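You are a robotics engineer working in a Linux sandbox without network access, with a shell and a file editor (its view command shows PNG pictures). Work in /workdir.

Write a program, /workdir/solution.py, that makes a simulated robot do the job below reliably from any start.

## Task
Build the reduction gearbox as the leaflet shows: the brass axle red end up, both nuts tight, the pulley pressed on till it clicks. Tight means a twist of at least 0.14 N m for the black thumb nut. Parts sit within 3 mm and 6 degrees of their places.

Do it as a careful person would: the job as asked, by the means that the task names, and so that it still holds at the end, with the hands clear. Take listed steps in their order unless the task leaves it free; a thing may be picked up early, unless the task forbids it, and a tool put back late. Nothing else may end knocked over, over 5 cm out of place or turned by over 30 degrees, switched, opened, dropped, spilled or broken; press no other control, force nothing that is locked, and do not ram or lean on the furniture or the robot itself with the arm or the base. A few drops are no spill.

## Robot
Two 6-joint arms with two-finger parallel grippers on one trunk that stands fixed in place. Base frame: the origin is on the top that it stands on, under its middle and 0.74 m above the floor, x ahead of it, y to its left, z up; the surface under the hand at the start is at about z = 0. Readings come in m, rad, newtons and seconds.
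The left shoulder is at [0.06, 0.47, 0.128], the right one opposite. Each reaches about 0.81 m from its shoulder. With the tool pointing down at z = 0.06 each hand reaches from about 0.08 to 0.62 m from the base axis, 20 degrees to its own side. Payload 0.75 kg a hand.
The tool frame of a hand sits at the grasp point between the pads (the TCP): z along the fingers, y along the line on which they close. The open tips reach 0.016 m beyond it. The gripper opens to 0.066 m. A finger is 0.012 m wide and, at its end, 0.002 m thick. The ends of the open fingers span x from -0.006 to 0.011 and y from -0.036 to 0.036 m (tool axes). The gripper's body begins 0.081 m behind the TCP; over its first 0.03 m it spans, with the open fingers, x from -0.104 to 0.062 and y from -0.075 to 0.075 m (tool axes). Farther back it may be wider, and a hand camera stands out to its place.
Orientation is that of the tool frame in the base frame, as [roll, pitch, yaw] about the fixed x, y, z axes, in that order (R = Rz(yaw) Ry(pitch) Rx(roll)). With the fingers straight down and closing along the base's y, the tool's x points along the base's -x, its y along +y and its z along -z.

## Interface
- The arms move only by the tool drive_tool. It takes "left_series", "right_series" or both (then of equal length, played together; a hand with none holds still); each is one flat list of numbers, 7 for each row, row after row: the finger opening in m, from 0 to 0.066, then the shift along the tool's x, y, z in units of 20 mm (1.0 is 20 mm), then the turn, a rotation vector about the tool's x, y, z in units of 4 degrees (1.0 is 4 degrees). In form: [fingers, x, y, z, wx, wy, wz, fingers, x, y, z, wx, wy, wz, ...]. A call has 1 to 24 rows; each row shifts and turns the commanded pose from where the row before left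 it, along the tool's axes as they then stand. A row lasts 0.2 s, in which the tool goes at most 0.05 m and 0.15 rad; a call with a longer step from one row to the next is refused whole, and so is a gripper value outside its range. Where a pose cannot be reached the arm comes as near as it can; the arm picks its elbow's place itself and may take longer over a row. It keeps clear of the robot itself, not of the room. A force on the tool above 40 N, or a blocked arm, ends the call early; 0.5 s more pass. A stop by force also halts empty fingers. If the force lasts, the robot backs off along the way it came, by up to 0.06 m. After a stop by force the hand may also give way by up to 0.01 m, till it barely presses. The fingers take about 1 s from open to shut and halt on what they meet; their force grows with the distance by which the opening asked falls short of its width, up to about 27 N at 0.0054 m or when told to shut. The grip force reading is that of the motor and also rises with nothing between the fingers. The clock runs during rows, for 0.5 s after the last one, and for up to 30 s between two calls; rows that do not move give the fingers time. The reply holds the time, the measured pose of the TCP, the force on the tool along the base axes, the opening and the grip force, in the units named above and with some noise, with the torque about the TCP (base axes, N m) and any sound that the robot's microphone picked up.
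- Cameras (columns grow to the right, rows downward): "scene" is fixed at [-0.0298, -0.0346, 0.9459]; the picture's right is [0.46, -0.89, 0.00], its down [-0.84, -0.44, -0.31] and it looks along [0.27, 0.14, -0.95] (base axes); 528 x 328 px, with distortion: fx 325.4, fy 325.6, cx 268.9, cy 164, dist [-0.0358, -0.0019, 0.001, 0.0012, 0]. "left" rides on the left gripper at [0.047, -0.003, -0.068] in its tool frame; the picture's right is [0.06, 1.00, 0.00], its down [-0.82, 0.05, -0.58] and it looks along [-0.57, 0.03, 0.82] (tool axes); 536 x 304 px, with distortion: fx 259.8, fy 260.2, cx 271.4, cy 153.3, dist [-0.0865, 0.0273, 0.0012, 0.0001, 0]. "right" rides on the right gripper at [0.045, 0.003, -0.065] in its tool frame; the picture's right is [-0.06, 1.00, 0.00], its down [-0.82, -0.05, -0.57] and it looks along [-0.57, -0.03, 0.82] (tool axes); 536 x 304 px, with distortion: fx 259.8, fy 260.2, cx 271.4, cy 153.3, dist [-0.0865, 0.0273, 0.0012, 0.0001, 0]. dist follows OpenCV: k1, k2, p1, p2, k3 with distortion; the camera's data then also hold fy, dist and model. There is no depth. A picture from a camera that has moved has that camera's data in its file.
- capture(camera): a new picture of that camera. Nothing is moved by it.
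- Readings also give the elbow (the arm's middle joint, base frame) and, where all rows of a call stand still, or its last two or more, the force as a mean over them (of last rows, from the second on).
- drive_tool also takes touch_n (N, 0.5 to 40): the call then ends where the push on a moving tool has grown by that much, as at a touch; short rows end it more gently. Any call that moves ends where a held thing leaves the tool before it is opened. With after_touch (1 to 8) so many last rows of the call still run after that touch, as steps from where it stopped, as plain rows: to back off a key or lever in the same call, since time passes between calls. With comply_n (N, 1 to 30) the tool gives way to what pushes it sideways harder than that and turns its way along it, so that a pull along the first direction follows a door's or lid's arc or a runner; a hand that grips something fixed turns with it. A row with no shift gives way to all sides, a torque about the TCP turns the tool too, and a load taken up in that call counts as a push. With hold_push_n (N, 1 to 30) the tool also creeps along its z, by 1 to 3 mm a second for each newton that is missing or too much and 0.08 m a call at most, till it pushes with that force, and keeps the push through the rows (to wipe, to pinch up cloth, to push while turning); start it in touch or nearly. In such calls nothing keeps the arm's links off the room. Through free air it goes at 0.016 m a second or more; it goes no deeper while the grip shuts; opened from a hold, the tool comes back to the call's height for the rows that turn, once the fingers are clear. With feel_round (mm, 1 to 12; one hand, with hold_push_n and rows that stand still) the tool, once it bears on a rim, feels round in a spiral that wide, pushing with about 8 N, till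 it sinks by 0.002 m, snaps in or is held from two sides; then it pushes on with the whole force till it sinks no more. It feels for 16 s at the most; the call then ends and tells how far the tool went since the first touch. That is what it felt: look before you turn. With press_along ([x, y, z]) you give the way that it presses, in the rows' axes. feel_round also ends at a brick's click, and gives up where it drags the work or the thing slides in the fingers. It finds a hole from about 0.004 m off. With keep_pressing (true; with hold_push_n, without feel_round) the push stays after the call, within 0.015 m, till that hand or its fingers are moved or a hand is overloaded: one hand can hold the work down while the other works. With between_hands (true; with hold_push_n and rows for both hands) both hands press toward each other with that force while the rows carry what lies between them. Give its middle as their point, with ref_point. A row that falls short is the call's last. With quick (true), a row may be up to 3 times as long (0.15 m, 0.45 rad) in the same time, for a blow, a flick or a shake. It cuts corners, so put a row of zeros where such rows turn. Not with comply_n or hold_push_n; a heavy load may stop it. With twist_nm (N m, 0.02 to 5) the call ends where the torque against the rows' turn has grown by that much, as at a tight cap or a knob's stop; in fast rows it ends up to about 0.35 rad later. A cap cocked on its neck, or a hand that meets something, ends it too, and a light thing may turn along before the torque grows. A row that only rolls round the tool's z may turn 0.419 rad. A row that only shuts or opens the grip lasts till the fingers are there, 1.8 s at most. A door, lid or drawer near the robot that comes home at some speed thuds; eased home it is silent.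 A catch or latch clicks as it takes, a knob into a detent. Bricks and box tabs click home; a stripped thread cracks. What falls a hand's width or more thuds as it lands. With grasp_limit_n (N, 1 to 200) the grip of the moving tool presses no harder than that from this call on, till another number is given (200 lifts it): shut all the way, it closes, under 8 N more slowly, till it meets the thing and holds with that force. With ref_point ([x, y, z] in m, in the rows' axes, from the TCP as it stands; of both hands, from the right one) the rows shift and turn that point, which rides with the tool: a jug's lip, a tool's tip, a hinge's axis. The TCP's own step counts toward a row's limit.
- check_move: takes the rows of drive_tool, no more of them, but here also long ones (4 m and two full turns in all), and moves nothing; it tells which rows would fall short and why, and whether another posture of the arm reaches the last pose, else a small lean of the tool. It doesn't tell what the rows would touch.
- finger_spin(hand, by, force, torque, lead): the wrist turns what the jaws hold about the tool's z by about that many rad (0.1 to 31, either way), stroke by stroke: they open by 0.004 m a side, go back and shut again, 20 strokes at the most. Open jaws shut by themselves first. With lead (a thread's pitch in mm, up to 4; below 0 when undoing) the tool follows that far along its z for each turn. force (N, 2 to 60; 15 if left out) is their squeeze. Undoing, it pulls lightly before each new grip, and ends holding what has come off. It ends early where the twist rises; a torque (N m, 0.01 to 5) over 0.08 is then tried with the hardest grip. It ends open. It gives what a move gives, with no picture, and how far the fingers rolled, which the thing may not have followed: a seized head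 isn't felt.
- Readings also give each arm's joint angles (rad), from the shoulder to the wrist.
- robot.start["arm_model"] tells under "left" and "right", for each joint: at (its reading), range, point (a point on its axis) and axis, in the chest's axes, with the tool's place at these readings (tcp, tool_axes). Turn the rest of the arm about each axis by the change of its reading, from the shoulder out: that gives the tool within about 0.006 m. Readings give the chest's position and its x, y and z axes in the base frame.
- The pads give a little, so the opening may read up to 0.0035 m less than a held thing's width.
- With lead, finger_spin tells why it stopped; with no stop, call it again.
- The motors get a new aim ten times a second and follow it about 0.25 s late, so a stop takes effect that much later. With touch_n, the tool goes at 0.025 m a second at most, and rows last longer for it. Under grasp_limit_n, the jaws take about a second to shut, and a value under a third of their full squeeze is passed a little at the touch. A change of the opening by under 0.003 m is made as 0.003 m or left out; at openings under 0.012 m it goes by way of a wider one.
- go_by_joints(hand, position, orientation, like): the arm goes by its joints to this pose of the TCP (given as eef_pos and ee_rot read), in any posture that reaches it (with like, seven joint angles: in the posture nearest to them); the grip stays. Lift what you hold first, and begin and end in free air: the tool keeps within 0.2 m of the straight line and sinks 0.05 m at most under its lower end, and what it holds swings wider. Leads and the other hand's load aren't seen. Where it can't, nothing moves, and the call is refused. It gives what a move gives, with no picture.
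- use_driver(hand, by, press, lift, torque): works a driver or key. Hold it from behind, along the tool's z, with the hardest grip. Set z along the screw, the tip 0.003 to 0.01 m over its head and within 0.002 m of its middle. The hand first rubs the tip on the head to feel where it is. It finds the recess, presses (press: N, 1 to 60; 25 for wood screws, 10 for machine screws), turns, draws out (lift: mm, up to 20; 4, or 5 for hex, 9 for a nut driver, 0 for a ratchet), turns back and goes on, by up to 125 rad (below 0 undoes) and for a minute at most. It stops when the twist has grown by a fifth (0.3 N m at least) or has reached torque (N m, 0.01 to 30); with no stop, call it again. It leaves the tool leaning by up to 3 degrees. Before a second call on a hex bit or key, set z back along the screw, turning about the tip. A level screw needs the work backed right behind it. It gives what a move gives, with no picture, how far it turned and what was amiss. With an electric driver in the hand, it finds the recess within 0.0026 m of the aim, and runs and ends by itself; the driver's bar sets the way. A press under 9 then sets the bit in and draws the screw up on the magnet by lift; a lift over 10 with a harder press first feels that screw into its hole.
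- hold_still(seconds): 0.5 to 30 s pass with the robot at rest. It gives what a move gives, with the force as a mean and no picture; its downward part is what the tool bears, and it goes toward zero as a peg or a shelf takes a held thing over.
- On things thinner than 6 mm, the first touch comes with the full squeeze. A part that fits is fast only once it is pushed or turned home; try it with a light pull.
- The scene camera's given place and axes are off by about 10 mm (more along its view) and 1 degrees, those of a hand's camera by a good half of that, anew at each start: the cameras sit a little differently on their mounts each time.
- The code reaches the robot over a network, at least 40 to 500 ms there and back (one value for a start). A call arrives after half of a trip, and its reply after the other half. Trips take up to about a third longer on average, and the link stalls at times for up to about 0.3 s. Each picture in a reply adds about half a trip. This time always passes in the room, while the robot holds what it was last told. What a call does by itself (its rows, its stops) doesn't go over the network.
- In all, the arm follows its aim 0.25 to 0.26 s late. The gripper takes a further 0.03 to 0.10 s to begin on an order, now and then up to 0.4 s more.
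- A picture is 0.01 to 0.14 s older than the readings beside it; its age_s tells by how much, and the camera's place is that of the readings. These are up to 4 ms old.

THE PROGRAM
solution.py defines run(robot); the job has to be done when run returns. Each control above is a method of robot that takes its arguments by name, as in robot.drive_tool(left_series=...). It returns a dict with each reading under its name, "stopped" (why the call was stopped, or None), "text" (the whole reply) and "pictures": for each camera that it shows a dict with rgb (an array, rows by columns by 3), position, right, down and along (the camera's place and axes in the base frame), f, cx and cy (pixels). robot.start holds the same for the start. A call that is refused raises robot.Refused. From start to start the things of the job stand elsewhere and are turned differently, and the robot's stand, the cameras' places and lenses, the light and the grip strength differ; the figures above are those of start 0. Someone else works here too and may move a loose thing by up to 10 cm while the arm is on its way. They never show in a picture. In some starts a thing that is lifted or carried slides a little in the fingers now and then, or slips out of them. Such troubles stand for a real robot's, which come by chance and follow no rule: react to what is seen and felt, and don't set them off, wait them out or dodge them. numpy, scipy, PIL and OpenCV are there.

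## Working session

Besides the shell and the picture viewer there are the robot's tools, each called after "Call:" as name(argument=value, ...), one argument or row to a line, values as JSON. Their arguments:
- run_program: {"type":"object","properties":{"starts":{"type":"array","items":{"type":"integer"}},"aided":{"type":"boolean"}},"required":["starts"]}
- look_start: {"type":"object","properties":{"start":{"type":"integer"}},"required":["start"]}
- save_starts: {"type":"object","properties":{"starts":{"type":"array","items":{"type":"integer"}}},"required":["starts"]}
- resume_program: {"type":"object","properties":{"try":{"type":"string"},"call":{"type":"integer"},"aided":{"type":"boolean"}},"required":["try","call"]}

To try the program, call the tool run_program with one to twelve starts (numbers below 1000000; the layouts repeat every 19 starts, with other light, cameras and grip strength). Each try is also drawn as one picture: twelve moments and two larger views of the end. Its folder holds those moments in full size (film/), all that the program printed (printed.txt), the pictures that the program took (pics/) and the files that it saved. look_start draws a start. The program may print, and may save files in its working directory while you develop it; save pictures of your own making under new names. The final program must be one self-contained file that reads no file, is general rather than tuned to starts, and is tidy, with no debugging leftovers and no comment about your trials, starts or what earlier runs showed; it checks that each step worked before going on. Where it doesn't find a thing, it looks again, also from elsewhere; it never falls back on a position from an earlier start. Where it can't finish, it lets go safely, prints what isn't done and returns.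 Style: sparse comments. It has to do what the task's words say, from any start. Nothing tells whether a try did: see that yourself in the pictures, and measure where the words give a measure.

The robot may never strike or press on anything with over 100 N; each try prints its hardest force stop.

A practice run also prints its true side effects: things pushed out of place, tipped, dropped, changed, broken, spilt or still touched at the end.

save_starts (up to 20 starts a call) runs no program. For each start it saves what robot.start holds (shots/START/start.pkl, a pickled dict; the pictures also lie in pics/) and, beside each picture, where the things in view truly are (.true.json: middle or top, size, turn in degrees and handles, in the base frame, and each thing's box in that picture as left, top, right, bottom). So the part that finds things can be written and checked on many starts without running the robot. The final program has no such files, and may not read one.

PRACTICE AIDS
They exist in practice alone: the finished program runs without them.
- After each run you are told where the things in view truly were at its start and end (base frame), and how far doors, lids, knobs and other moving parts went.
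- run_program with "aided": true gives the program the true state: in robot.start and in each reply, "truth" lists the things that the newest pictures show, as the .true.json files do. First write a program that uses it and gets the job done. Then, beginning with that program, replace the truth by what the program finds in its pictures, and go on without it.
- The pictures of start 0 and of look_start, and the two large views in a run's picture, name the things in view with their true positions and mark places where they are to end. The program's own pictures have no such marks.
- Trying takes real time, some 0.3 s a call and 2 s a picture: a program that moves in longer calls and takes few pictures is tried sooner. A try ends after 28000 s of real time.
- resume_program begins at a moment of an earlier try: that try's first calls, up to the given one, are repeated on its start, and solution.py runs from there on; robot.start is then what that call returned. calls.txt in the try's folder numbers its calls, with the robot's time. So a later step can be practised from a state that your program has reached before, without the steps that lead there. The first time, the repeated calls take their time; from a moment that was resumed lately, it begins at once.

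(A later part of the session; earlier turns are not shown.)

```bash
cd /workdir && sed -n 1,470p src/g_job.py
```

```text
# ---------------------------------------------------------------- moving and looking

CRUISE = 112.
PARKED = 210, 0, 0, 220
YAWS = np.radians(np.arange(0, 360, 15))


class Scout:
    """Moves the hands about the table and finds the things on it."""

    def __init__(self, robot):
        self.robot = robot
        self.arms = [Arm(robot, side) for side in ('right', 'left')]
        self.room = Room(self.arms)
        self.views = []
        self.bed = self.load = self.hold = None

    def move(self, T, step=30.):
        self.follow(self.arm.line(T, step))

    def follow(self, path):
        if not self.arm.track(path):
            raise Trouble(f'the {self.arm.side} hand was stopped: {self.arm.reply["stopped"]}')

    def bulk(self, T):
        """Points on the hand and on its load."""
        load = [apply(self.hold, self.load.shape.points)] if self.load else []
        return apply(T, np.vstack([*hand_points(round(self.arm.gap)), *load]))

    def raised(self, T, height=CRUISE):
        return shift(0, 0, max(0, height - self.bulk(T)[:, 2].min())) @ T

    def passable(self, q):
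        T = self.arm.pose(q)
        points = self.bulk(T)
        return (min(self.room.clearance(points, [self.load]), points[:, 2].min()) > 12
                and self.room.risk(self.arm, T, round(self.arm.gap), [self.load]) < 30)

    def travel(self, T):
        """Goes over everything to T. A load stays close above the table as far as its way is open."""
        arm = self.arm
        if self.load and self.bulk(arm.pose())[:, 2].min() < 60:
            path = arm.line(frame(T[:3, :3], (*T[:2, 3], arm.pose()[2, 3])), 25)
            free = list(itertools.takewhile(self.passable, path))
            if len(free) > 2 or len(free) == len(path):
                self.follow(free)
            if len(free) == len(path):
                return self.move(T, 20)
        start, end = self.raised(arm.pose()), self.raised(T)
        if start[2, 3] > arm.pose()[2, 3] + 5:
            self.move(start, 20)
        if not all(map(self.passable, arm.line(end, 30)[:-1])):
            middle = [260, np.clip((start[1, 3] + end[1, 3]) / 2, *sorted(arm.shoulder[1] * np.array([0.3, 0.8]))),
                      max(start[2, 3], end[2, 3]) + 20]
            for M in (start, end):
                self.move(frame(M[:3, :3], middle), 40)
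        self.move(end, 40)
        if end[2, 3] > T[2, 3]:
            self.move(T, 20)

    def settle(self, T, tolerance):
        for _ in range(3):
            self.move(T, 10)
            miss = self.arm.pose()[:3, 3] - T[:3, 3]
            if norm(miss * [1, 1, 0.6]) < tolerance or self.arm.force[2] > 3:
                break
        trace('settled', _ + 1, miss, self.arm.force)  # dev

    def park(self):
        self.travel(self.arm.polar(*PARKED))

    def use(self, arm):
        if arm is not self.arm:
            self.park()
            self.arm = arm

    def look(self):
        view = self.arm.look()
        if self.load:
            self.load.pose = view.tool @ self.hold
        return view

    def lookout(self, arm, point, distance, yaws, lean, aheads):
        """The best (cost, pose) for a look at a point that lies so far beyond the hand and to its camera's side."""
        poses = []
        for yaw, tried, ahead in itertools.product(yaws, (-25, -15, -5, 5, 15), aheads):
            R = tool_down(yaw, radians(tried))
            poses.append((abs(tried - lean) / 10 + abs(ahead - aheads[0]) / 50 + abs(wrap(yaw - yaws[0], pi)),
                          frame(R, point - R @ [ahead, 0, distance])))
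        return self.room.best_pose(arm, poses, round(arm.gap), [self.load])

    def look_at(self, point, distance, yaws, lean=0., aheads=(-20,), arms=(), limit=30.):
        """A picture of a point by the handiest of these arms, or None where it is out of reach."""
        cost, T, arm = min(((*self.lookout(arm, point, distance, yaws, lean, aheads), arm) for arm in arms or [self.arm]),
                           key=lambda option: option[0] + 2 * (option[2] is not self.arm))
        if cost > limit:
            return None
        self.use(arm)
        self.travel(self.raised(T) if self.load else T)
        return self.look()

    @staticmethod
    def doubt(view, pose, times):
        return ON_TABLE + own_axes(view.arm.wobble(view.q), pose) * times ** 2

    # ------------------------------------------------------------ the survey

    def sweep(self, arms, height):
        for arm in arms:
            for spot in SURVEY:
                self.use(arm)
                try:
                    self.travel(arm.polar(*spot, height))
                except Trouble:
                    continue
                yield self.look()

    def survey(self):
        """Calibrates both arms and their cameras, and maps the table."""
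        for self.arm in self.arms[::-1]:
            self.arm.sync()
            self.arm.mount = View(self.robot.start['pictures'][self.arm.side], self.arm).fit_mount()[0]
            self.move(self.arm.polar(*PARKED), 40)
        for height in (200, 245):
            self.views += self.sweep(self.arms, height)
            sightings = self.make_map()
            if all(len(self.room.all(kind)) == count for kind, count in LOOSE.items()):
                break
        if not self.room.all('rack'):
            raise Impasse('the bed, the bridge plate or the rack was not found')
        bridge, rack = self.room.all('bridge plate') + self.room.all('rack')
        self.room.furnish(bridge)
        axles = {x: Thing(kind, rack.pose @ shift(x, 0, 4)) for x, kind in SLOTS.items()}
        self.room.things += axles.values()
        for arm in self.arms[::-1]:
            self.use(arm)
            target = min(self.bed, bridge, key=lambda thing: norm(thing.pose[:3, 3] - arm.shoulder) - 60 * (thing is self.bed))
            sightings += self.circle_round(target.pose[:3, 3])
        self.calibrate(sightings)
        for x, axle in axles.items():
            axle.pose = axle.home = rack.pose @ shift(x, 0, 4)
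        for kind, count in LOOSE.items():
            for _ in range(count - len(self.room.all(kind))):
                self.room.things.append(Thing(kind, self.bed.pose))
                self.room.things[-1].lost = True
        for arm in self.arms: trace('calib', arm.side, np.degrees(arm.errors), untwist(arm.offset) * [1, 1, 1, 57, 57, 57])  # dev
        for thing in self.room.things: trace('  found', thing.kind, thing.pose[:2, 3], sum(s[1] is thing for s in sightings))  # dev

    def calibrate(self, sightings):
        calibrate(sightings)
        for view in self.views:
            view.prepare()

    def make_map(self):
        for arm in self.arms:
            own = [view.fit_mount() for view in self.views[::2] if view.arm is arm]
            twists = [untwist(mount @ inv(arm.mount)) for mount, fit in own if fit.support > 0.85]
            arm.mount = twist(np.median(twists or [np.zeros(6)], 0)) @ arm.mount
        for view in self.views:
            view.prepare()
        beds, bridges = gather(self.views, 'bed', 0, 8, 0.6), gather(self.views, 'bridge plate', REST_HEIGHT, 8, 0.6)
        if not beds or not bridges:
            return []
        self.bed = beds[0][0]
        self.room.things, sightings = [self.bed, bridges[0][0]], beds[0][1] + bridges[0][1]
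        self.calibrate(sightings)
        for kind, count in LOOSE.items():
            for thing, seen in gather(self.views, kind, 0, 1.5, 0.5, self.room.things)[:count]:
                self.room.things.append(thing)
                sightings += seen
        self.calibrate(sightings)
        return sightings

    def circle_round(self, point):
        """Looks at a place with the wrist turned several ways."""
        outward, sightings = atan2(*(point - self.arm.shoulder)[1::-1]), []
        for turn, lean in ((-130, -10), (-70, 5), (0, 15), (70, -15), (130, 0)):
            try:
                view = self.look_at(point, 140, [outward + radians(turn)], lean, (20, -15, 55), limit=8)
            except Trouble:
                continue
            for thing in self.room.things if view else []:
                others = self.room.near(thing)
                if thing.shape.paint and norm(thing.pose[:3, 3] - view.eye) < 350 \
                        and view.outline(thing.shape, thing.pose, others)[1] > (0.9 if thing.shape.round else 0.4):
                    fit = view.match(thing.shape, thing.pose, (7, 7, 0), self.doubt(view, thing.pose, 5), others)
                    if fit.support > 0.6:
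                        sightings.append((view, thing, fit))
        return sightings

    # ------------------------------------------------------------ things that are gone from their places

    def find(self, thing):
        """Looks for a thing round the place where it was last seen, and then all over the table."""
        arms = [self.arm] if self.load else sorted(self.arms, key=lambda arm: arm is not self.arm)
        hints = [(thing.kind, thing.home)] if 'axle' in thing.kind else []
        for height in (190, 150):
            tried = []
            nearby = (self.look_at(thing.pose[:3, 3] + [x, y, 0], height, YAWS[::2] + pi / 2 * bool(y), arms=arms)
                      for x, y in ((0, 0), (-70, 0), (70, 0), (0, -70), (0, 70)))
            for view in filter(None, itertools.chain(nearby, self.sweep(arms, height + 10))):
                for _, form, pose in self.candidates(view, thing, hints)[:2]:
                    if all(apart(pose, other) > 12 for other in tried):
                        tried.append(pose)
                        if self.examine(thing, form, pose, arms):
                            return
        raise Impasse(f'the {thing.kind} was not found')

    def candidates(self, view, thing, hints):
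        """Where and how a thing may be, by a picture and by (form, pose) hints: (merit, form, pose), the best first."""
        known, found = self.room.known(thing), []
        for form, pose in hints:
            if view.outline(thing.shaped(form), pose, known)[1] > 0.5:
                fit = view.match(thing.shaped(form), pose, (4, 4, 0), self.doubt(view, pose, 1.5), known)
                found.append((0.9 * fit.support, form, level(fit.pose, pose[2, 3])))
        floors = {'bed': [0], 'bridge plate': [0, REST_HEIGHT]}.get(thing.kind, [0, BED_HEIGHT])
        for form, floor in itertools.product((thing.kind, 'lying ' + thing.kind), floors):
            if form not in SHAPES or not SHAPES[form].paint:
                continue
            for merit, fit in sight(view, thing.shaped(form), floor, 1.5, known, 5):
                pose = level(fit.pose, floor)
                borne = floor != BED_HEIGHT or self.bed.covers(level(pose, 10))
                if merit > 0.42 and borne and not any(other.covers(pose) for other in known) \
                        and (form == thing.kind or self.earlier(SHAPES[form], pose) < 0.7 * fit.support):
                    found.append((merit, form, pose))
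        found = sorted((item for item in found if item[0] > 0.42), key=lambda item: -item[0])
        trace('search', thing.kind, [(round(m, 2), f, p[:3, 3].round(), round(heading(p), 2)) for m, f, p in found], 'true', true_of(thing.kind, thing.pose), view=view, fits=[(SHAPES[f], p, known) for m, f, p in found])  # dev
        return found

    def earlier(self, shape, pose):
        """How well a shape fits that place in the survey's pictures, from before anything was dropped."""
        views = sorted((view for view in self.views if view.outline(shape, pose, ())[1] > 0.8),
                       key=lambda view: norm(view.eye - pose[:3, 3]))
        return np.median([view.match(shape, pose, (3, 3, 0), self.doubt(view, pose, 1.5)).support
                          for view in views[:3]] or [0])

    def examine(self, thing, form, place, arms):
        """Takes close looks at a place from several sides; the thing is there if two of them agree."""
        seen, pairs = [], []
        for turn in (pi / 2, pi / 4, 0):
            view = self.look_at(place[:3, 3], 110 + thing.shape.radius / 2, YAWS[::2] + heading(place) + turn, arms=arms)
            new = self.candidates(view, thing, [(form, place)]) if view else []
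            pairs += [(a[0] + b[0], *max(a, b, key=lambda item: item[0])[1:]) for a in new for b in seen
                      if a[1] == b[1] and norm(a[2][:3, 3] - b[2][:3, 3]) < 6]
            seen += new
            if any(merit > 1.4 for merit, _, _ in pairs) or not seen and turn < pi / 2:
                break
        if pairs:
            thing.become(*max(pairs, key=lambda pair: pair[0])[1:])
        return bool(pairs)


# ---------------------------------------------------------------- taking and laying down

class Grip(NamedTuple):
    """How a part is held: its width there, the heights of the fingertips and of the grip's top, and where along it."""
    width: float
    tips: float
    top: float
    along: float = 0.


class Step(NamedTuple):
    """A part's place along the bed, and its foot's height when seated, when let go and when it first meets the bed."""
    kind: str
    x: float
    seat: float
    low: float
    mouth: float


GRIPS = {'motor': Grip(24, 8, 27), 'steel axle': Grip(6, 26, 48), 'brass axle': Grip(6, 28, 50),
         'long collar': Grip(13, 3, 18), 'short collar': Grip(13, 1.2, 9), 'white gear': Grip(18, 7.2, 16),
         'yellow gear': Grip(18, 7.2, 16), 'green gear': Grip(16, 7.2, 14), 'bridge plate': Grip(24, -2, 6),
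         'thumb nut': Grip(22, 2.5, 12), 'pulley': Grip(34, 2, 14),
         'lying motor': Grip(24, 3, 21, 1), 'lying steel axle': Grip(6, -0.7, 6, 8), 'lying brass axle': Grip(6, -0.7, 6, 4),
         'lying long collar': Grip(13, 0.5, 12, 2), 'lying short collar': Grip(13, 0.5, 12),
         'lying thumb nut': Grip(22, 3, 19), 'lying pulley': Grip(34, 8, 26)}
STEPS = [Step('motor', POCKET, 6, 15.5, 22), Step('steel axle', FIRST, 22, 22, 34), Step('steel axle', MIDDLE, 22, 22, 34),
         Step('brass axle', OUTPUT, 22, 22, 34), Step('long collar', OUTPUT, 34, 34, 88),
         Step('short collar', MIDDLE, 34, 34, 76), Step('white gear', FIRST, 34, 34, 76),
         Step('yellow gear', MIDDLE, 43, 43, 76), Step('green gear', OUTPUT, 52, 52, 88), Step('bridge plate', 0, 67, 67, 88),
         Step('thumb nut', POSTS[0], 73, 78, 81), Step('thumb nut', POSTS[1], 73, 78, 81), Step('pulley', OUTPUT, 77, 77, 88)]
TWO_WAY = 'steel axle', 'long collar', 'short collar'
SPARE = 12.
AWKWARD = 8.
STEEP = radians(25)


def attitude(T):
    """The yaw and lean of a tool that points about downward."""
    return atan2(T[1, 1], T[0, 1]) - pi / 2, atan2(-T[2, 0], -T[2, 2])


def slant(hold):
    """The angle between a held part's axis and the fingers."""
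    return atan2(-hold[0, 2], -hold[2, 2])


def tilted(hold, angle, pivot):
    return shift(*pivot) @ frame(rot(0, angle, 0)) @ inv(shift(*pivot)) @ hold


def grasp_pose(form, pose, yaw, lean):
    """The tool's pose that holds a part which is at pose."""
    grip, R = GRIPS[form], tool_down(yaw, lean)
    tips = grip.tips if form.startswith('lying') else max(grip.tips, 1.2 - pose[2, 3])
    pad = R @ [0 if form == 'thumb nut' else 2, 0, TIP - (grip.top - tips) / 2]
    lowest = min((R @ [x, 0, TIP])[2] for x in (-3, 9))
    return frame(R, (*(apply(pose, [grip.along, 0, 0]) - pad)[:2], pose[2, 3] + tips - lowest))


class Handler(Scout):
    """Takes parts up, watches them in the fingers and lays them down."""

    def __init__(self, robot):
        super().__init__(robot)
        self.taken = self.hold_spread = self.hold_support = None
        self.patience = AWKWARD

    def grasps(self, arm, part, pose, lean):
        """The best (cost, pose) of the tool round a part; steeply leaning fingers point to a lying part's foot."""
        yaws = YAWS if part.shape.round else heading(pose) + np.array([0, pi])
        if part.lying and abs(lean) > STEEP:
            yaws = [heading(pose) + pi * (lean > 0)]
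        poses = [(0., grasp_pose(part.form, pose, yaw, lean)) for yaw in yaws]
        return self.room.best_pose(arm, poses, GRIPS[part.kind].width + SPARE, [part], (0, 15, CRUISE - pose[2, 3]))

    def puts(self, part, hold, arm, goal, rise, spins=YAWS):
        """The best (cost, pose) of the tool that sets a part at goal, when it is held like that."""
        poses = [(0., goal @ flat(0, 0, spin) @ inv(hold)) for spin in (spins if SHAPES[part.kind].round else [0])]
        return self.room.best_pose(arm, poses, GRIPS[part.kind].width + SPARE, [part], (0, 15, rise))

    def delivers(self, part, hold, arm, step):
        return self.puts(part, hold, arm, self.bed.pose @ shift(step.x, 0, step.low), step.mouth - step.low + 45)

    def plan(self, part, pose, step=None):
        """The best (cost, arm, tool's pose, part's pose) to take a part, so that it can go to the place of a step.

        A lying axle is taken slantwise and goes straight to its bush; other lying parts are stood up first.
        """
        leans = {lean: (lean / 14) ** 2 + 0.3 * (lean < 0) for lean in (0, 8, -8, 16, -16, 24, -24, 32, -32)}
        if part.lying:
            leans = {35: 0, -35: 1.5, 40: 1.5, -30: 3} if step else {0: 5, 12: 6, -12: 6}
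        elif step and step.kind == 'thumb nut':
            leans = {0: 0}
        poses = [pose, pose @ flat(0, 0, pi)] if part.lying and part.kind in TWO_WAY else [pose]
        best = np.inf, None, None, None
        for (lean, cost), arm, pose in itertools.product(leans.items(), self.arms, poses):
            cost += 0.1 * (arm is not self.arm)
            if cost < best[0]:
                taking, T = self.grasps(arm, part, pose, radians(lean))
                cost += taking
                if cost < best[0] and step and (not part.lying or 'axle' in part.kind):
                    cost += self.delivers(part, inv(T) @ pose @ part.shape.rest, arm, step)[0]
                if cost < best[0]:
                    best = cost, arm, T, pose
        return best

    def fetch(self, step):
        """Takes up the part for a step; one that no hand can bring there is taken to be passed on."""
        parts = self.room.all(step.kind)
        for part in parts:
            if part.lost:
                self.find(part)
        parts = [part for part in parts if part.lying] or parts
        plans = [(*self.plan(part, part.pose, step), part) for part in parts]
        if min(plan[0] for plan in plans) > self.patience:
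            plans += [(*self.plan(part, part.pose), part) for part in parts if part.lying or 'axle' not in part.kind]
        cost, arm, T, pose, part = min(plans, key=lambda plan: plan[0])
        if T is None:
            raise Trouble(f'the {step.kind} is out of reach')
        trace('=== plan', step, part.form, cost, arm.side, 'lean', np.degrees(attitude(T)[1]), arm.joints(T))  # dev
        part.pose = pose
        self.use(arm)
        self.pick(part, T)

    def pick(self, part, T):
        arm, grip, floor = self.arm, GRIPS[part.form], part.pose[2, 3]
        (yaw, lean), others = attitude(T), self.room.near(part)
        self.travel(T @ shift(0, 0, -max(50, (CRUISE + TIP - T[2, 3]) / cos(lean))))
        for rise in (None, part.shape.height - grip.tips + 10, 5, 0):
            if rise is not None:
                if arm.grip == OPEN:
                    arm.fingers(grip.width + SPARE)
                if not part.shape.round:
                    yaw += wrap(heading(part.pose) - yaw, pi)
                self.settle(shift(0, 0, rise) @ grasp_pose(part.form, part.pose, yaw, lean), 3 if rise else 1)
            view = self.look()
            reach = 6 if rise is None or rise > 5 else 2.5
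            fit = view.match(part.shape, part.pose, (reach, reach, 0), self.doubt(view, part.pose, 1.5), others)
            trace('sees', part.form, fit.support, fit.seen, untwist(inv(part.pose) @ fit.pose) * [1, 1, 1, 57, 57, 57], 'in tool', (inv(view.tool) @ fit.pose)[:3, 3], 'true', true_of(part.kind, fit.pose), view=view, fits=[(part.shape, fit.pose, others)])  # dev
            if fit.support < 0.33:
                part.lost = True
                raise Trouble(f'the {part.kind} is not where it was')
            part.pose = level(fit.pose, floor)
        arm.fingers(0, grasp_limit_n=200)
        trace('shut', arm.gap, arm.reply[arm.side + '_grip_force'], arm.force)  # dev
        hold = inv(view.tool) @ fit.pose
        if abs(lean) > STEEP:
            hold = hold @ part.shape.rest
            part.become(part.kind, view.tool @ hold)
        self.take(part, hold)
        self.move(shift(0, 0, 34) @ arm.pose(), 8)
        self.see_load(self.look())
        if 'axle' not in part.kind and abs(lean) < STEEP and (self.askew() or self.slid() > 2.5):
            self.set_down(level(part.pose, floor) @ inv(self.hold), floor)
            raise Trouble(f'the {part.kind} slid in the fingers')

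    def take(self, part, hold):
        """Notes a new load, which the pads have centred and squared."""
        axis = hold[:3, 0 if part.lying else 2]
        hold = frame(rot(*np.cross(axis, axis * [1, 0, 1])) @ hold[:3, :3], hold[:3, 3] * [1, 0, 1])
        self.load, self.hold, self.taken, self.hold_support = part, hold, hold, 1.
        self.hold_spread = own_axes(spread_of(0.6, 0.25, 0.6, 0.4, 1.5, 1), hold, frame(p=hold[:3, 3])) \
            + spread_of(0, 0, 0, 0, 0, 5 if part.shape.round else 0.1)
        self.check_grip()

    def holds(self):
        return -4.5 < self.arm.gap - GRIPS[self.load.kind].width < 2.5

    def check_grip(self):
        if not self.holds():
            raise Trouble(f'the {self.load.kind} is not in the fingers')

    def slid(self):
        return (self.hold - self.taken)[2, 3]

    def askew(self):
        return abs(slant(self.hold) - slant(self.taken)) > radians(10) or self.hold_support < 0.33

    def see_load(self, view):
        """Measures how the part sits in the fingers, where it may have slid down or tilted."""
        self.check_grip()
        shape = self.load.shape
        fit = view.match(shape, view.tool @ self.hold, (1, 1, 0), self.hold_spread)
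        if fit.support < max(0.45, 0.88 * self.hold_support):
            least, axes = fit.support + 0.05, flat(0, 0, attitude(view.tool)[0])
            for tilt in np.radians([0, -8, 8, -16, 16, -24, 24, -32, 32]):
                pose = shift(0, 0, -4) @ view.tool @ tilted(self.hold, tilt, (2, 0, TIP - 7))
                pose = view.search(shape, pose, (2, 0, 6), 1., axes=axes)
                other = view.match(shape, pose, (0.5, 0.5, 0.5), self.hold_spread * 3)
                if other.support > least:
                    fit, least = other, other.support + 0.02
        self.hold_support = fit.support
        trace('held', view.gap, fit.support, fit.seen, 'moved', (inv(view.tool) @ fit.pose - self.hold)[:3, 3], 'up', np.degrees((inv(view.tool) @ fit.pose)[:2, 2]), 'est', fit.pose[:3, 3], 'true', true_of(self.load.kind, fit.pose), view=view, fits=[(self.load.shape, fit.pose, [])])  # dev
        if fit.support > 0.4:
            self.hold = inv(view.tool) @ fit.pose
        self.load.pose = view.tool @ self.hold

    def free_spots(self, part):
        """Places on the table where a part can wait, the handiest first."""
        reach = part.shape.radius + 24
        patch = grid(*[np.linspace(-reach, reach, 9)] * 2, [3])
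        patch = patch[norm(patch, axis=1) < reach + 1]
        handy = (part.pose[:2, 3] + 3 * np.array([250, 0])) / 4
        for x, y in sorted(grid(range(140, 381, 30), range(-150, 331, 30)), key=lambda spot: norm(spot - handy)):
            if self.room.clearance(patch + [x, y, 0], [part]) > 3:
                yield flat(x, y, heading(self.bed.pose))

    def lay_down(self, step):
        """Sets the load on the table, where a hand can take it from to its place.

        A part that is held slantwise is let go a little short of upright, and rocks onto its foot.
        """
        arm, part, best = self.arm, self.load, (np.inf, None)
        angle = 0 if part.lying else slant(self.hold)
```

```bash
cd /workdir && sed -n 470,900p src/g_job.py
```

```text
        angle = 0 if part.lying else slant(self.hold)
        hold = tilted(self.hold, np.clip(angle, -0.66, 0.66) - angle, self.hold[:3, 3])
        for spot in itertools.islice(self.free_spots(part), 25):
            for pose in (spot @ flat(0, 0, turn) for turn in (YAWS[::3] if part.lying else [0])):
                cost, T = self.puts(part, hold, arm, pose, CRUISE, [0] if part.lying else YAWS)
                if cost < best[0]:
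                    cost += min(self.plan(part, pose, step)[0], 50)
                    best = min(best, (cost, T), key=lambda option: option[0])
            if best[0] < 4:
                break
        trace('=== lay down', part.form, best[0], None if best[1] is None else best[1][:3, 3])  # dev
        if best[1] is None:
            raise Trouble(f'there is no place to lay the {part.kind} down')
        self.patience += 4
        self.set_down(best[1], 0)

    def set_down(self, T, floor):
        part = self.load
        self.travel(self.raised(T, floor + 14))
        self.see_load(self.look())
        lowest = apply(T @ self.hold, part.shape.points)[:, 2].min()
        self.arm.go(self.raised(shift(0, 0, floor - 2 - lowest) @ T, -2), 4, learn=False)
        trace('set down', (self.arm.pose() @ self.hold)[:3, 3], self.arm.force)  # dev
        part.pose = level(self.arm.pose() @ self.hold, floor)
        self.let_go(GRIPS[part.kind].width + SPARE, 40)

    def let_go(self, gap, rise):
        self.load = None
        self.arm.fingers(gap)
        self.move(shift(0, 0, rise) @ self.arm.pose(), 10)
        self.arm.fingers(OPEN)


# ---------------------------------------------------------------- the assembly

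THREAD = 6.
TIGHT = 0.23


class Job(Handler):
    """Fits the parts to the bed. A part that has been let go on its place is placed, till it is seen to be home."""

    def __init__(self, robot):
        super().__init__(robot)
        self.placed, self.felt_home = None, False
        self.done = self.turned = 0

    def see_bed(self, view, spread, reach):
        bed, others = self.bed, [part for part in (self.load, self.placed) if part]
        fit = view.match(bed.shape, bed.pose, (1, 1, 0), spread, others)
        if reach:
            other = view.match(bed.shape, bed.pose, (reach, reach, 0), spread, others)
            fit = other if other.support > fit.support + 0.05 else fit
        trace('bed', fit.support, fit.seen, untwist(inv(bed.pose) @ fit.pose) * [1, 1, 1, 57, 57, 57], 'at', fit.pose[:3, 3], 'true', true_of('bed', fit.pose), view=view, fits=[(bed.shape, fit.pose, others)])  # dev
        if fit.support < 0.4 or fit.seen < 0.12:
            return fit._replace(spread=spread)
        bed.pose = fit.pose
        return fit

    def watch_bed(self, step):
        """Makes sure where the bed is, by looks at the whole of it."""
        bed = self.bed
        for attempt in range(4):
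            if attempt == 2:
                self.find(bed)
            bed.pose = level(bed.pose, 0)
            yaws = heading(bed.pose) + pi / 2 + attempt % 2 * 0.6 + YAWS[::2]
            view = self.look_at(apply(bed.pose, [step.x / 2, 0, BED_HEIGHT]), 150, yaws, aheads=(-10,))
            if view and self.see_bed(view, self.doubt(view, bed.pose, 2), 7).support > 0.55:
                bed.pose = level(bed.pose, 0)
                return
        raise Trouble('the bed is not seen well')

    def over(self, step, z, T, aside=(0, 0)):
        """The tool's pose, turned about like T, that holds the load upright over its place."""
        goal = self.bed.pose @ shift(step.x + aside[0], aside[1], z)
        if self.load.shape.round:
            goal = goal @ flat(0, 0, heading(inv(goal) @ T @ self.hold))
        return goal @ inv(self.hold)

    def foot(self, step):
        """Where the load's foot is, from its place on the bed's underside."""
        return (inv(self.bed.pose) @ self.arm.pose() @ self.hold)[:3, 3] - [step.x, 0, 0]

    def approach(self, step, T, watched):
        """Comes down to the mouth from look to look. The bridge would hide the bed, so it comes from the sides."""
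        stations = [(0, max(100, step.mouth + 35)), (0, step.mouth + 14), (0, step.mouth + 5)]
        if not self.load.shape.round:
            stations[:2] = (45, step.mouth + 20), (-45, step.mouth + 20)
        spread = None
        for aside, z in stations:
            goal = self.over(step, z, T, (0, aside))
            if spread is None:
                self.travel(goal)
            else:
                self.move(goal, 12)
            view = self.look()
            self.see_load(view)
            if spread is None:
                fit = self.see_bed(view, self.doubt(view, self.bed.pose, 2) * (0.25 if watched else 1), 3 if watched else 7)
            else:
                fit = self.see_bed(view, spread + own_axes(self.arm.wobble(view.q), self.bed.pose) * 0.3, 0)
            if fit.support < 0.33 < fit.seen or spread is None and not watched and (fit.support < 0.55 or fit.seen < 0.2):
                raise Trouble('the bed is not seen where it was')
            spread = fit.spread

    def enter(self, step, T):
        """Tries the likeliest spots one after the other, till the load sinks into the mouth."""
        arm, spots = self.arm, grid(*[np.arange(-3, 3.1, 0.25)] * 2)
        gaps = norm(spots[:, None] - spots, axis=2)
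        belief = (1 + (spots ** 2).sum(1) / 1.5) ** -2.5
        rim, depth = step.mouth, 1.2 if step.kind == 'thumb nut' else 2.5
        for attempt in range(9):
            aside = spots[((gaps < 0.9) @ belief).argmax()]
            if attempt:
                self.move(self.over(step, step.mouth + 4, T, aside), 4)
                self.see_load(self.look())
            for _ in range(3):
                self.move(self.over(step, step.mouth + 3, T, aside), 4)
                trace('hover', aside, self.foot(step) - [0, 0, step.mouth])  # dev
                if norm(self.foot(step)[:2] - aside) < 0.6:
                    break
            for z in step.mouth - np.array([0, 2.5, 5]):
                arm.go(self.over(step, z, T, aside), 4, learn=False)
                foot = self.foot(step)
                trace('  down', z - step.mouth, foot - [0, 0, step.mouth], arm.force, sounds(arm))  # dev
                if z == step.mouth:
                    touched = foot[:2]
                if foot[2] > z + 2.3 and foot[2] > rim - depth:
                    break
            if foot[2] <= rim - depth:
                return (aside + foot[:2]) / 2
            rim = np.clip(foot[2], rim, step.mouth + 1.2)
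            belief *= 1 - 0.85 * np.exp(-(norm(spots - touched, axis=1) / 0.9) ** 4)
        raise Trouble(f'the {step.kind} did not go in')

    def lower(self, step, T, aside):
        """Leads the load down, and wiggles it where it catches."""
        arm, end, wiggles = self.arm, step.low - 2, 0
        turn = 0.1 if self.load.shape.round else 0.015
        z = self.foot(step)[2]
        while z > end:
            z = max(end, z - 5)
            arm.go(self.over(step, z, T, aside), 4, learn=False)
            foot = self.foot(step)
            trace('lower', z - step.seat, foot - [0, 0, step.seat], arm.force, sounds(arm))  # dev
            if foot[2] > z + 3 and arm.force[2] > 4 and foot[2] > step.low + 2.5:
                if wiggles == 4:
                    break
                wiggles += 1
                size = 0.8 + 0.5 * wiggles
                wiggle = [(0, 0, turn), (size, 0, -turn), (0, size, 0), (-size, 0, turn), (0, -size, -turn), (0, 0, 0)]
                arm.press(self.over(step, foot[2], T, aside), self.hold[:3, 3], 2 + wiggles, np.repeat(wiggle, 2, 0))
                z = self.foot(step)[2]
                trace('wiggled', self.foot(step) - [0, 0, step.seat], arm.force, sounds(arm))  # dev
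        if self.foot(step)[2] > step.mouth - min(8, (step.mouth - step.low) / 2):
            raise Trouble(f'the {step.kind} did not go down')

    def press_on(self, step, T):
        """Presses the held pulley harder and harder, till it clicks."""
        for force in (4, 4, 4, 8, 12, 16, 20, 24, 28, 31, 34):
            if self.clicked():
                return
            foot = self.foot(step)
            self.arm.press(self.over(step, max(step.seat, foot[2] - 1), T, foot[:2] / 2), self.hold[:3, 3], force)
            trace('press', force, self.foot(step), self.arm.force, sounds(self.arm))  # dev

    def clicked(self):
        return 'snap' in self.arm.heard or 'click' in self.arm.heard

    def push(self, step, height):
        """Pushes the placed part home with the fingertips, and feels whether it is there."""
        arm, top = self.arm, step.seat + self.placed.shape.height
        point, gap = np.array([4, 0, TIP - 0.5]), 0 if step.kind == 'motor' or 'axle' in step.kind else 9
        yaws = YAWS if self.placed.shape.round else heading(self.bed.pose) + np.array([0, pi])

        def at(z, yaw):
            return frame(tool_down(yaw), apply(self.bed.pose, [step.x, 0, z]) - tool_down(yaw) @ point)

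        def tips():
            return apply(inv(self.bed.pose) @ arm.pose(), point)[2]

        poses = [(abs(wrap(yaw - attitude(arm.pose())[0])), at(top + 1, yaw)) for yaw in yaws]
        T = self.room.best_pose(arm, poses, gap + 3, [self.placed], (0, 60))[1]
        self.felt_home = False
        if T is None:
            return
        yaw, hover = attitude(T)[0], max(top + height, step.mouth) + 6
        self.travel(at(hover + 25, yaw))
        arm.fingers(gap + 6 * bool(gap))
        self.settle(at(hover, yaw), 1)
        arm.go(at(top + height + 3, yaw), 5, learn=False)
        arm.fingers(gap)
        for force in (5, 5, 5, 8, 8, 12, 12, 18, 18, 24) + (28, 31, 34) * (step.kind == 'pulley'):
            arm.press(at(max(top, tips() - 2), yaw), point, force)
            felt = tips() - top
            trace('push', force, apply(inv(self.bed.pose) @ arm.pose(), point) - [step.x, 0, top], arm.force, sounds(arm))  # dev
            self.felt_home = self.clicked() if step.kind == 'pulley' else -3 < felt < 1.5 and arm.force[2] > 4
            if self.felt_home or felt < -4:
                break
        self.move(at(top + max(felt, 0) + 4, yaw), 5)
        self.let_go(gap + 6, hover - top + 20)

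    # ------------------------------------------------------------ the nuts

    def roll_span(self, step):
        """The tool's pose over a tight nut, at the start of the last joint's widest free span, and that span."""
        arm = self.arm
        q = arm.joints(frame(tool_down(0), apply(self.bed.pose, [step.x, 0, step.seat + 3.5 + TIP])))

        def free(angle):
            return self.room.risk(arm, arm.pose(np.r_[q[:5], angle]), 34, [self.load, self.placed]) < 10

        spans = [list(angles) for clear, angles in itertools.groupby(np.arange(-2.9, 2.95, 0.1), free) if clear]
        span = max(spans, key=len, default=[])
        trace('span', span[:1], span[-1:])  # dev
        if len(span) < 6:
            raise Trouble('there is no room to turn the nut')
        return arm.pose(np.r_[q[:5], span[0]]), span[0], span[-1]

    def start_thread(self, step, T, sweep):
        """Turns the nut on the stud's tip, and tries with a light pull whether the thread has taken it."""
        arm, z, aside = self.arm, self.foot(step)[2], self.foot(step)[:2] / 2
        turns = [flat(0, 0, -angle) @ T for angle in np.linspace(0, sweep, int(sweep / 0.12) + 2)]
        arm.track([arm.joints(self.over(step, z - 1.5, turned, aside)) for turned in turns], learn=False)
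        trace('turned', self.foot(step), arm.force)  # dev
        for rise in (2, 4, 6):
            arm.go(self.over(step, z + rise, turns[-1], aside), 4, learn=False)
            trace('pull', self.foot(step), arm.force)  # dev
            if self.foot(step)[2] < z + rise - 2.3 and arm.force[2] < -3:
                arm.go(self.over(step, z, turns[-1], aside), 4, learn=False)
                return
        raise Trouble('the thread did not take the nut')

    def tighten(self, step, low, high):
        """Runs the nut down its stud stroke by stroke with a light grip, and tightens it with a hard one."""
        arm, nut = self.arm, self.placed
        seated, firm, torque, most = False, 0, TIGHT, self.turned + 2 * THREAD * 2 * pi
        while firm < 2:
            if self.turned > most:
                raise Trouble('the nut did not get tight')
            arm.fingers(32)
            arm.roll(low - arm.q[5])
            view = self.look()
            nut.pose[2, 3] = self.bed.pose[2, 3] + step.seat + (0 if seated else max(0, THREAD - self.turned / (2 * pi)))
            fit = view.match(nut.shape, nut.pose, (3, 3, 0), spread_of(2, 2, 1, 0.5, 0.5, 5))
            trace('nut', self.turned, fit.support, (inv(view.tool) @ fit.pose)[:3, 3], fit.pose[:3, 3] - nut.pose[:3, 3], 'true', true_of('thumb nut', fit.pose), view=view, fits=[(nut.shape, fit.pose, [])])  # dev
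            if fit.support < 0.4:
                raise Trouble('the nut is not seen on its stud')
            nut.pose = level(fit.pose, (nut.pose[2, 3] + fit.pose[2, 3]) / 2)
            T = frame(tool_down(attitude(arm.pose())[0]), nut.pose[:3, 3] + (3.2 + TIP) * UP)
            if norm(T[:3, 3] - arm.pose()[:3, 3]) > 1.3:
                self.settle(T, 1.3)
            arm.fingers(0, grasp_limit_n=200 if seated else 9)
            before, hard = arm.q[5], seated
            if hard:
                arm.roll(0.42, 0.025, twist_nm=torque)
            else:
                arm.roll(high - low, twist_nm=0.08)
            self.turned += max(arm.q[5] - before, 0.3)
            stopped = 'torque' in (arm.reply['stopped'] or '') and arm.gap > 15
            seated = stopped or not hard and self.turned > (THREAD + 1) * 2 * pi
            firm += hard and stopped
            torque -= 0.02 * (hard and not stopped and torque > 0.19)
            trace('stroke', arm.q[5] - before, seated, firm, arm.gap, arm.force, arm.reply[arm.side + '_moment'], sounds(arm))  # dev
        self.felt_home = True
        self.let_go(31, 40)

    # ------------------------------------------------------------ the steps

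    def way_down(self, step):
        """The best (cost, tool's pose, foot's height) to let the load go at its place."""
        options = [(*self.delivers(self.load, self.hold, self.arm, step._replace(low=low)), low)
                   for low in (step.low, step.low + 4, step.low + 8) if low == step.low or low < step.mouth - 7]
        return min(options, key=lambda option: option[0] + option[2])

    def deliver(self, step, wary):
        """Brings the load to its place and lets it go there, or lays it down to be taken anew."""
        arm, part = self.arm, self.load
        stands, slantwise = 'axle' not in step.kind, abs(slant(self.hold)) > radians(42)
        if part.lying or stands and (slantwise or self.askew()):
            return self.lay_down(step)
        if stands and self.way_down(step)[0] > self.patience + 4:
            return self.lay_down(step)
        watched = wary or slantwise or not part.shape.round
        if watched:
            self.watch_bed(step)
        self.bed.pose = level(self.bed.pose, 0)
        cost, T, low = self.way_down(step)
        trace('=== deliver', cost, low, None if T is None else arm.joints(T))  # dev
        if T is None:
            raise Trouble(f'the place of the {step.kind} is out of reach')
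        if step.kind == 'thumb nut':
            T, first, last = self.roll_span(step)
        self.approach(step, T, watched)
        if stands and self.askew():
            return self.lay_down(step)
        arm.heard = ''
        aside = self.enter(step, T)
        if step.kind == 'thumb nut':
            self.start_thread(step, T, min(2.5, last - first))
            self.place(step, False)
            self.turned = min(2.5, last - first)
            return self.tighten(step, first, last)
        if step.kind == 'pulley':
            self.press_on(step, T)
        else:
            self.lower(step._replace(low=low), T, aside)
        self.place(step, self.clicked() if step.kind == 'pulley' else self.foot(step)[2] < step.seat + 2)
        self.let_go(GRIPS[step.kind].width + 9, step.mouth - step.seat + 25)

    def place(self, step, felt_home):
        self.load.pose = self.bed.pose @ shift(step.x, 0, step.seat)
        self.load, self.placed, self.felt_home, self.turned = None, self.load, felt_home, 0

    def inspect(self, step):
        """How far above its seat the placed part is seen, from the side."""
        part, bed, span = self.placed, self.bed, step.mouth - step.seat
        support, height = 0, 0
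        for turn in (0, 0.7, -0.7):
            bed.pose = level(bed.pose, 0)
            point = apply(bed.pose, [step.x, 0, step.seat + part.shape.height])
            yaws = heading(bed.pose) + pi / 2 + turn + YAWS[::2]
            view = self.look_at(point, max(70, 125 - point[2]), yaws, 15, (-35,))
            if not view:
                continue
            part.pose = bed.pose @ shift(step.x, 0, step.seat)
            if self.see_bed(view, self.doubt(view, bed.pose, 2), 4).support < 0.4:
                self.watch_bed(step)
                continue
            seat, spread = bed.pose @ shift(step.x, 0, step.seat), spread_of(0.5, 0.5, 1.5, 1, 1, 5 if part.shape.round else 0.3)
            fit = view.match(part.shape, seat, (0.5, 0.5, 1), spread, [bed])
            higher = view.search(part.shape, seat @ shift(0, 0, span / 2 + 2), (0, 0, span / 2), 1., [bed])
            higher = view.match(part.shape, higher, (0.5, 0.5, 1), spread, [bed])
            trace('inspect', step.kind, fit.support, fit.seen, (inv(seat) @ fit.pose)[:3, 3], 'or', higher.support, (inv(seat) @ higher.pose)[:3, 3], 'true', true_of(step.kind, seat), view=view, fits=[(part.shape, fit.pose, [bed])])  # dev
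            fit = higher if higher.support > fit.support + 0.08 else fit
            support, height = max((support, height), (fit.support, (inv(seat) @ fit.pose)[2, 3]))
            if support > 0.55:
                break
        if support < 0.4:
            part.pose, part.lost, self.placed = level(part.pose, 0), True, None
            raise Trouble(f'the {step.kind} is not on its place')
        return max(height, 0)

    def finish(self, step):
        """Makes sure that the placed part is home; one that will not go there is left to be taken up again."""
        part, height = self.placed, self.inspect(step)
        if step.kind == 'thumb nut':
            if height > 2.5 or not self.felt_home:
                T, first, last = self.roll_span(step)
                self.travel(shift(0, 0, 25) @ T)
                self.tighten(step, first, last)
                if self.inspect(step) > 3:
                    raise Trouble('the nut sticks above its seat')
        elif height > 2 or not self.felt_home:
            self.push(step, height)
            height = 0 if self.felt_home else self.inspect(step)
            if height > 2.5:
                part.pose, self.placed = level(part.pose, self.bed.pose[2, 3] + step.seat + height), None
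                raise Trouble(f'the {step.kind} sticks above its seat')
        if step.kind == 'pulley' and not self.felt_home:
            raise Trouble('the pulley did not click')
        self.room.things.remove(part)
        self.bed.shape, self.placed = self.bed.shape.carrying(part.shape, step.x, step.seat), None

    def recover(self, step):
        """Brings the hand up into free air. A part that has left it may be on its place, or is to be looked for."""
        arm, part = self.arm, self.load
        if part and not self.holds():
            foot = self.foot(step)
            if norm(foot[:2]) < 5 and foot[2] < step.mouth + 15:
                self.place(step, False)
            else:
                self.load, part.pose, part.lost = None, level(arm.pose() @ self.hold, 0), True
        if not self.load:
            arm.fingers(min(OPEN, max(arm.gap + 8, 14)))
        arm.go(self.raised(shift(0, 0, 10) @ arm.pose()), 10)
        if not self.load:
            arm.fingers(OPEN)

    def do(self, step):
        troubled, self.patience = False, AWKWARD
        for attempt in range(14):
            checkpoint(self, 'step')  # dev
            try:
                if troubled:
                    self.recover(step)
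                    checkpoint(self, 'recovered')  # dev
                wary, troubled = troubled and bool(self.load), False
                if not self.load and not self.placed:
                    self.fetch(step)
                if self.load:
                    self.deliver(step, wary)
                if self.placed:
                    return self.finish(step)
            except (Trouble, self.robot.Refused) as trouble:
                print(f'{step.kind}: {trouble}')
                trace('TROUBLE', trouble, sounds(self.arm))  # dev
                troubled = True
        raise Impasse(f'the {step.kind} could not be fitted')

    def build(self):
        for step in STEPS[self.done:]:
            self.do(step)
            self.done += 1

    def withdraw(self):
        """Lays down what the hand still holds, and takes it away from the work."""
        step = STEPS[min(self.done, len(STEPS) - 1)]
        for _ in range(3):
            try:
                self.recover(step)
                if self.load:
                    self.lay_down(step)
                return self.park()
            except (Trouble, self.robot.Refused) as trouble:
                print(trouble)


def run(robot):
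    job = Job(robot)
    try:
        job.survey()
        job.build()
        print('The gearbox is built.')
    except (Impasse, Trouble, robot.Refused) as trouble:
        print(f'Stopped, as {trouble}. Not fitted:', ', '.join(step.kind for step in STEPS[job.done:]))
    job.withdraw()
```

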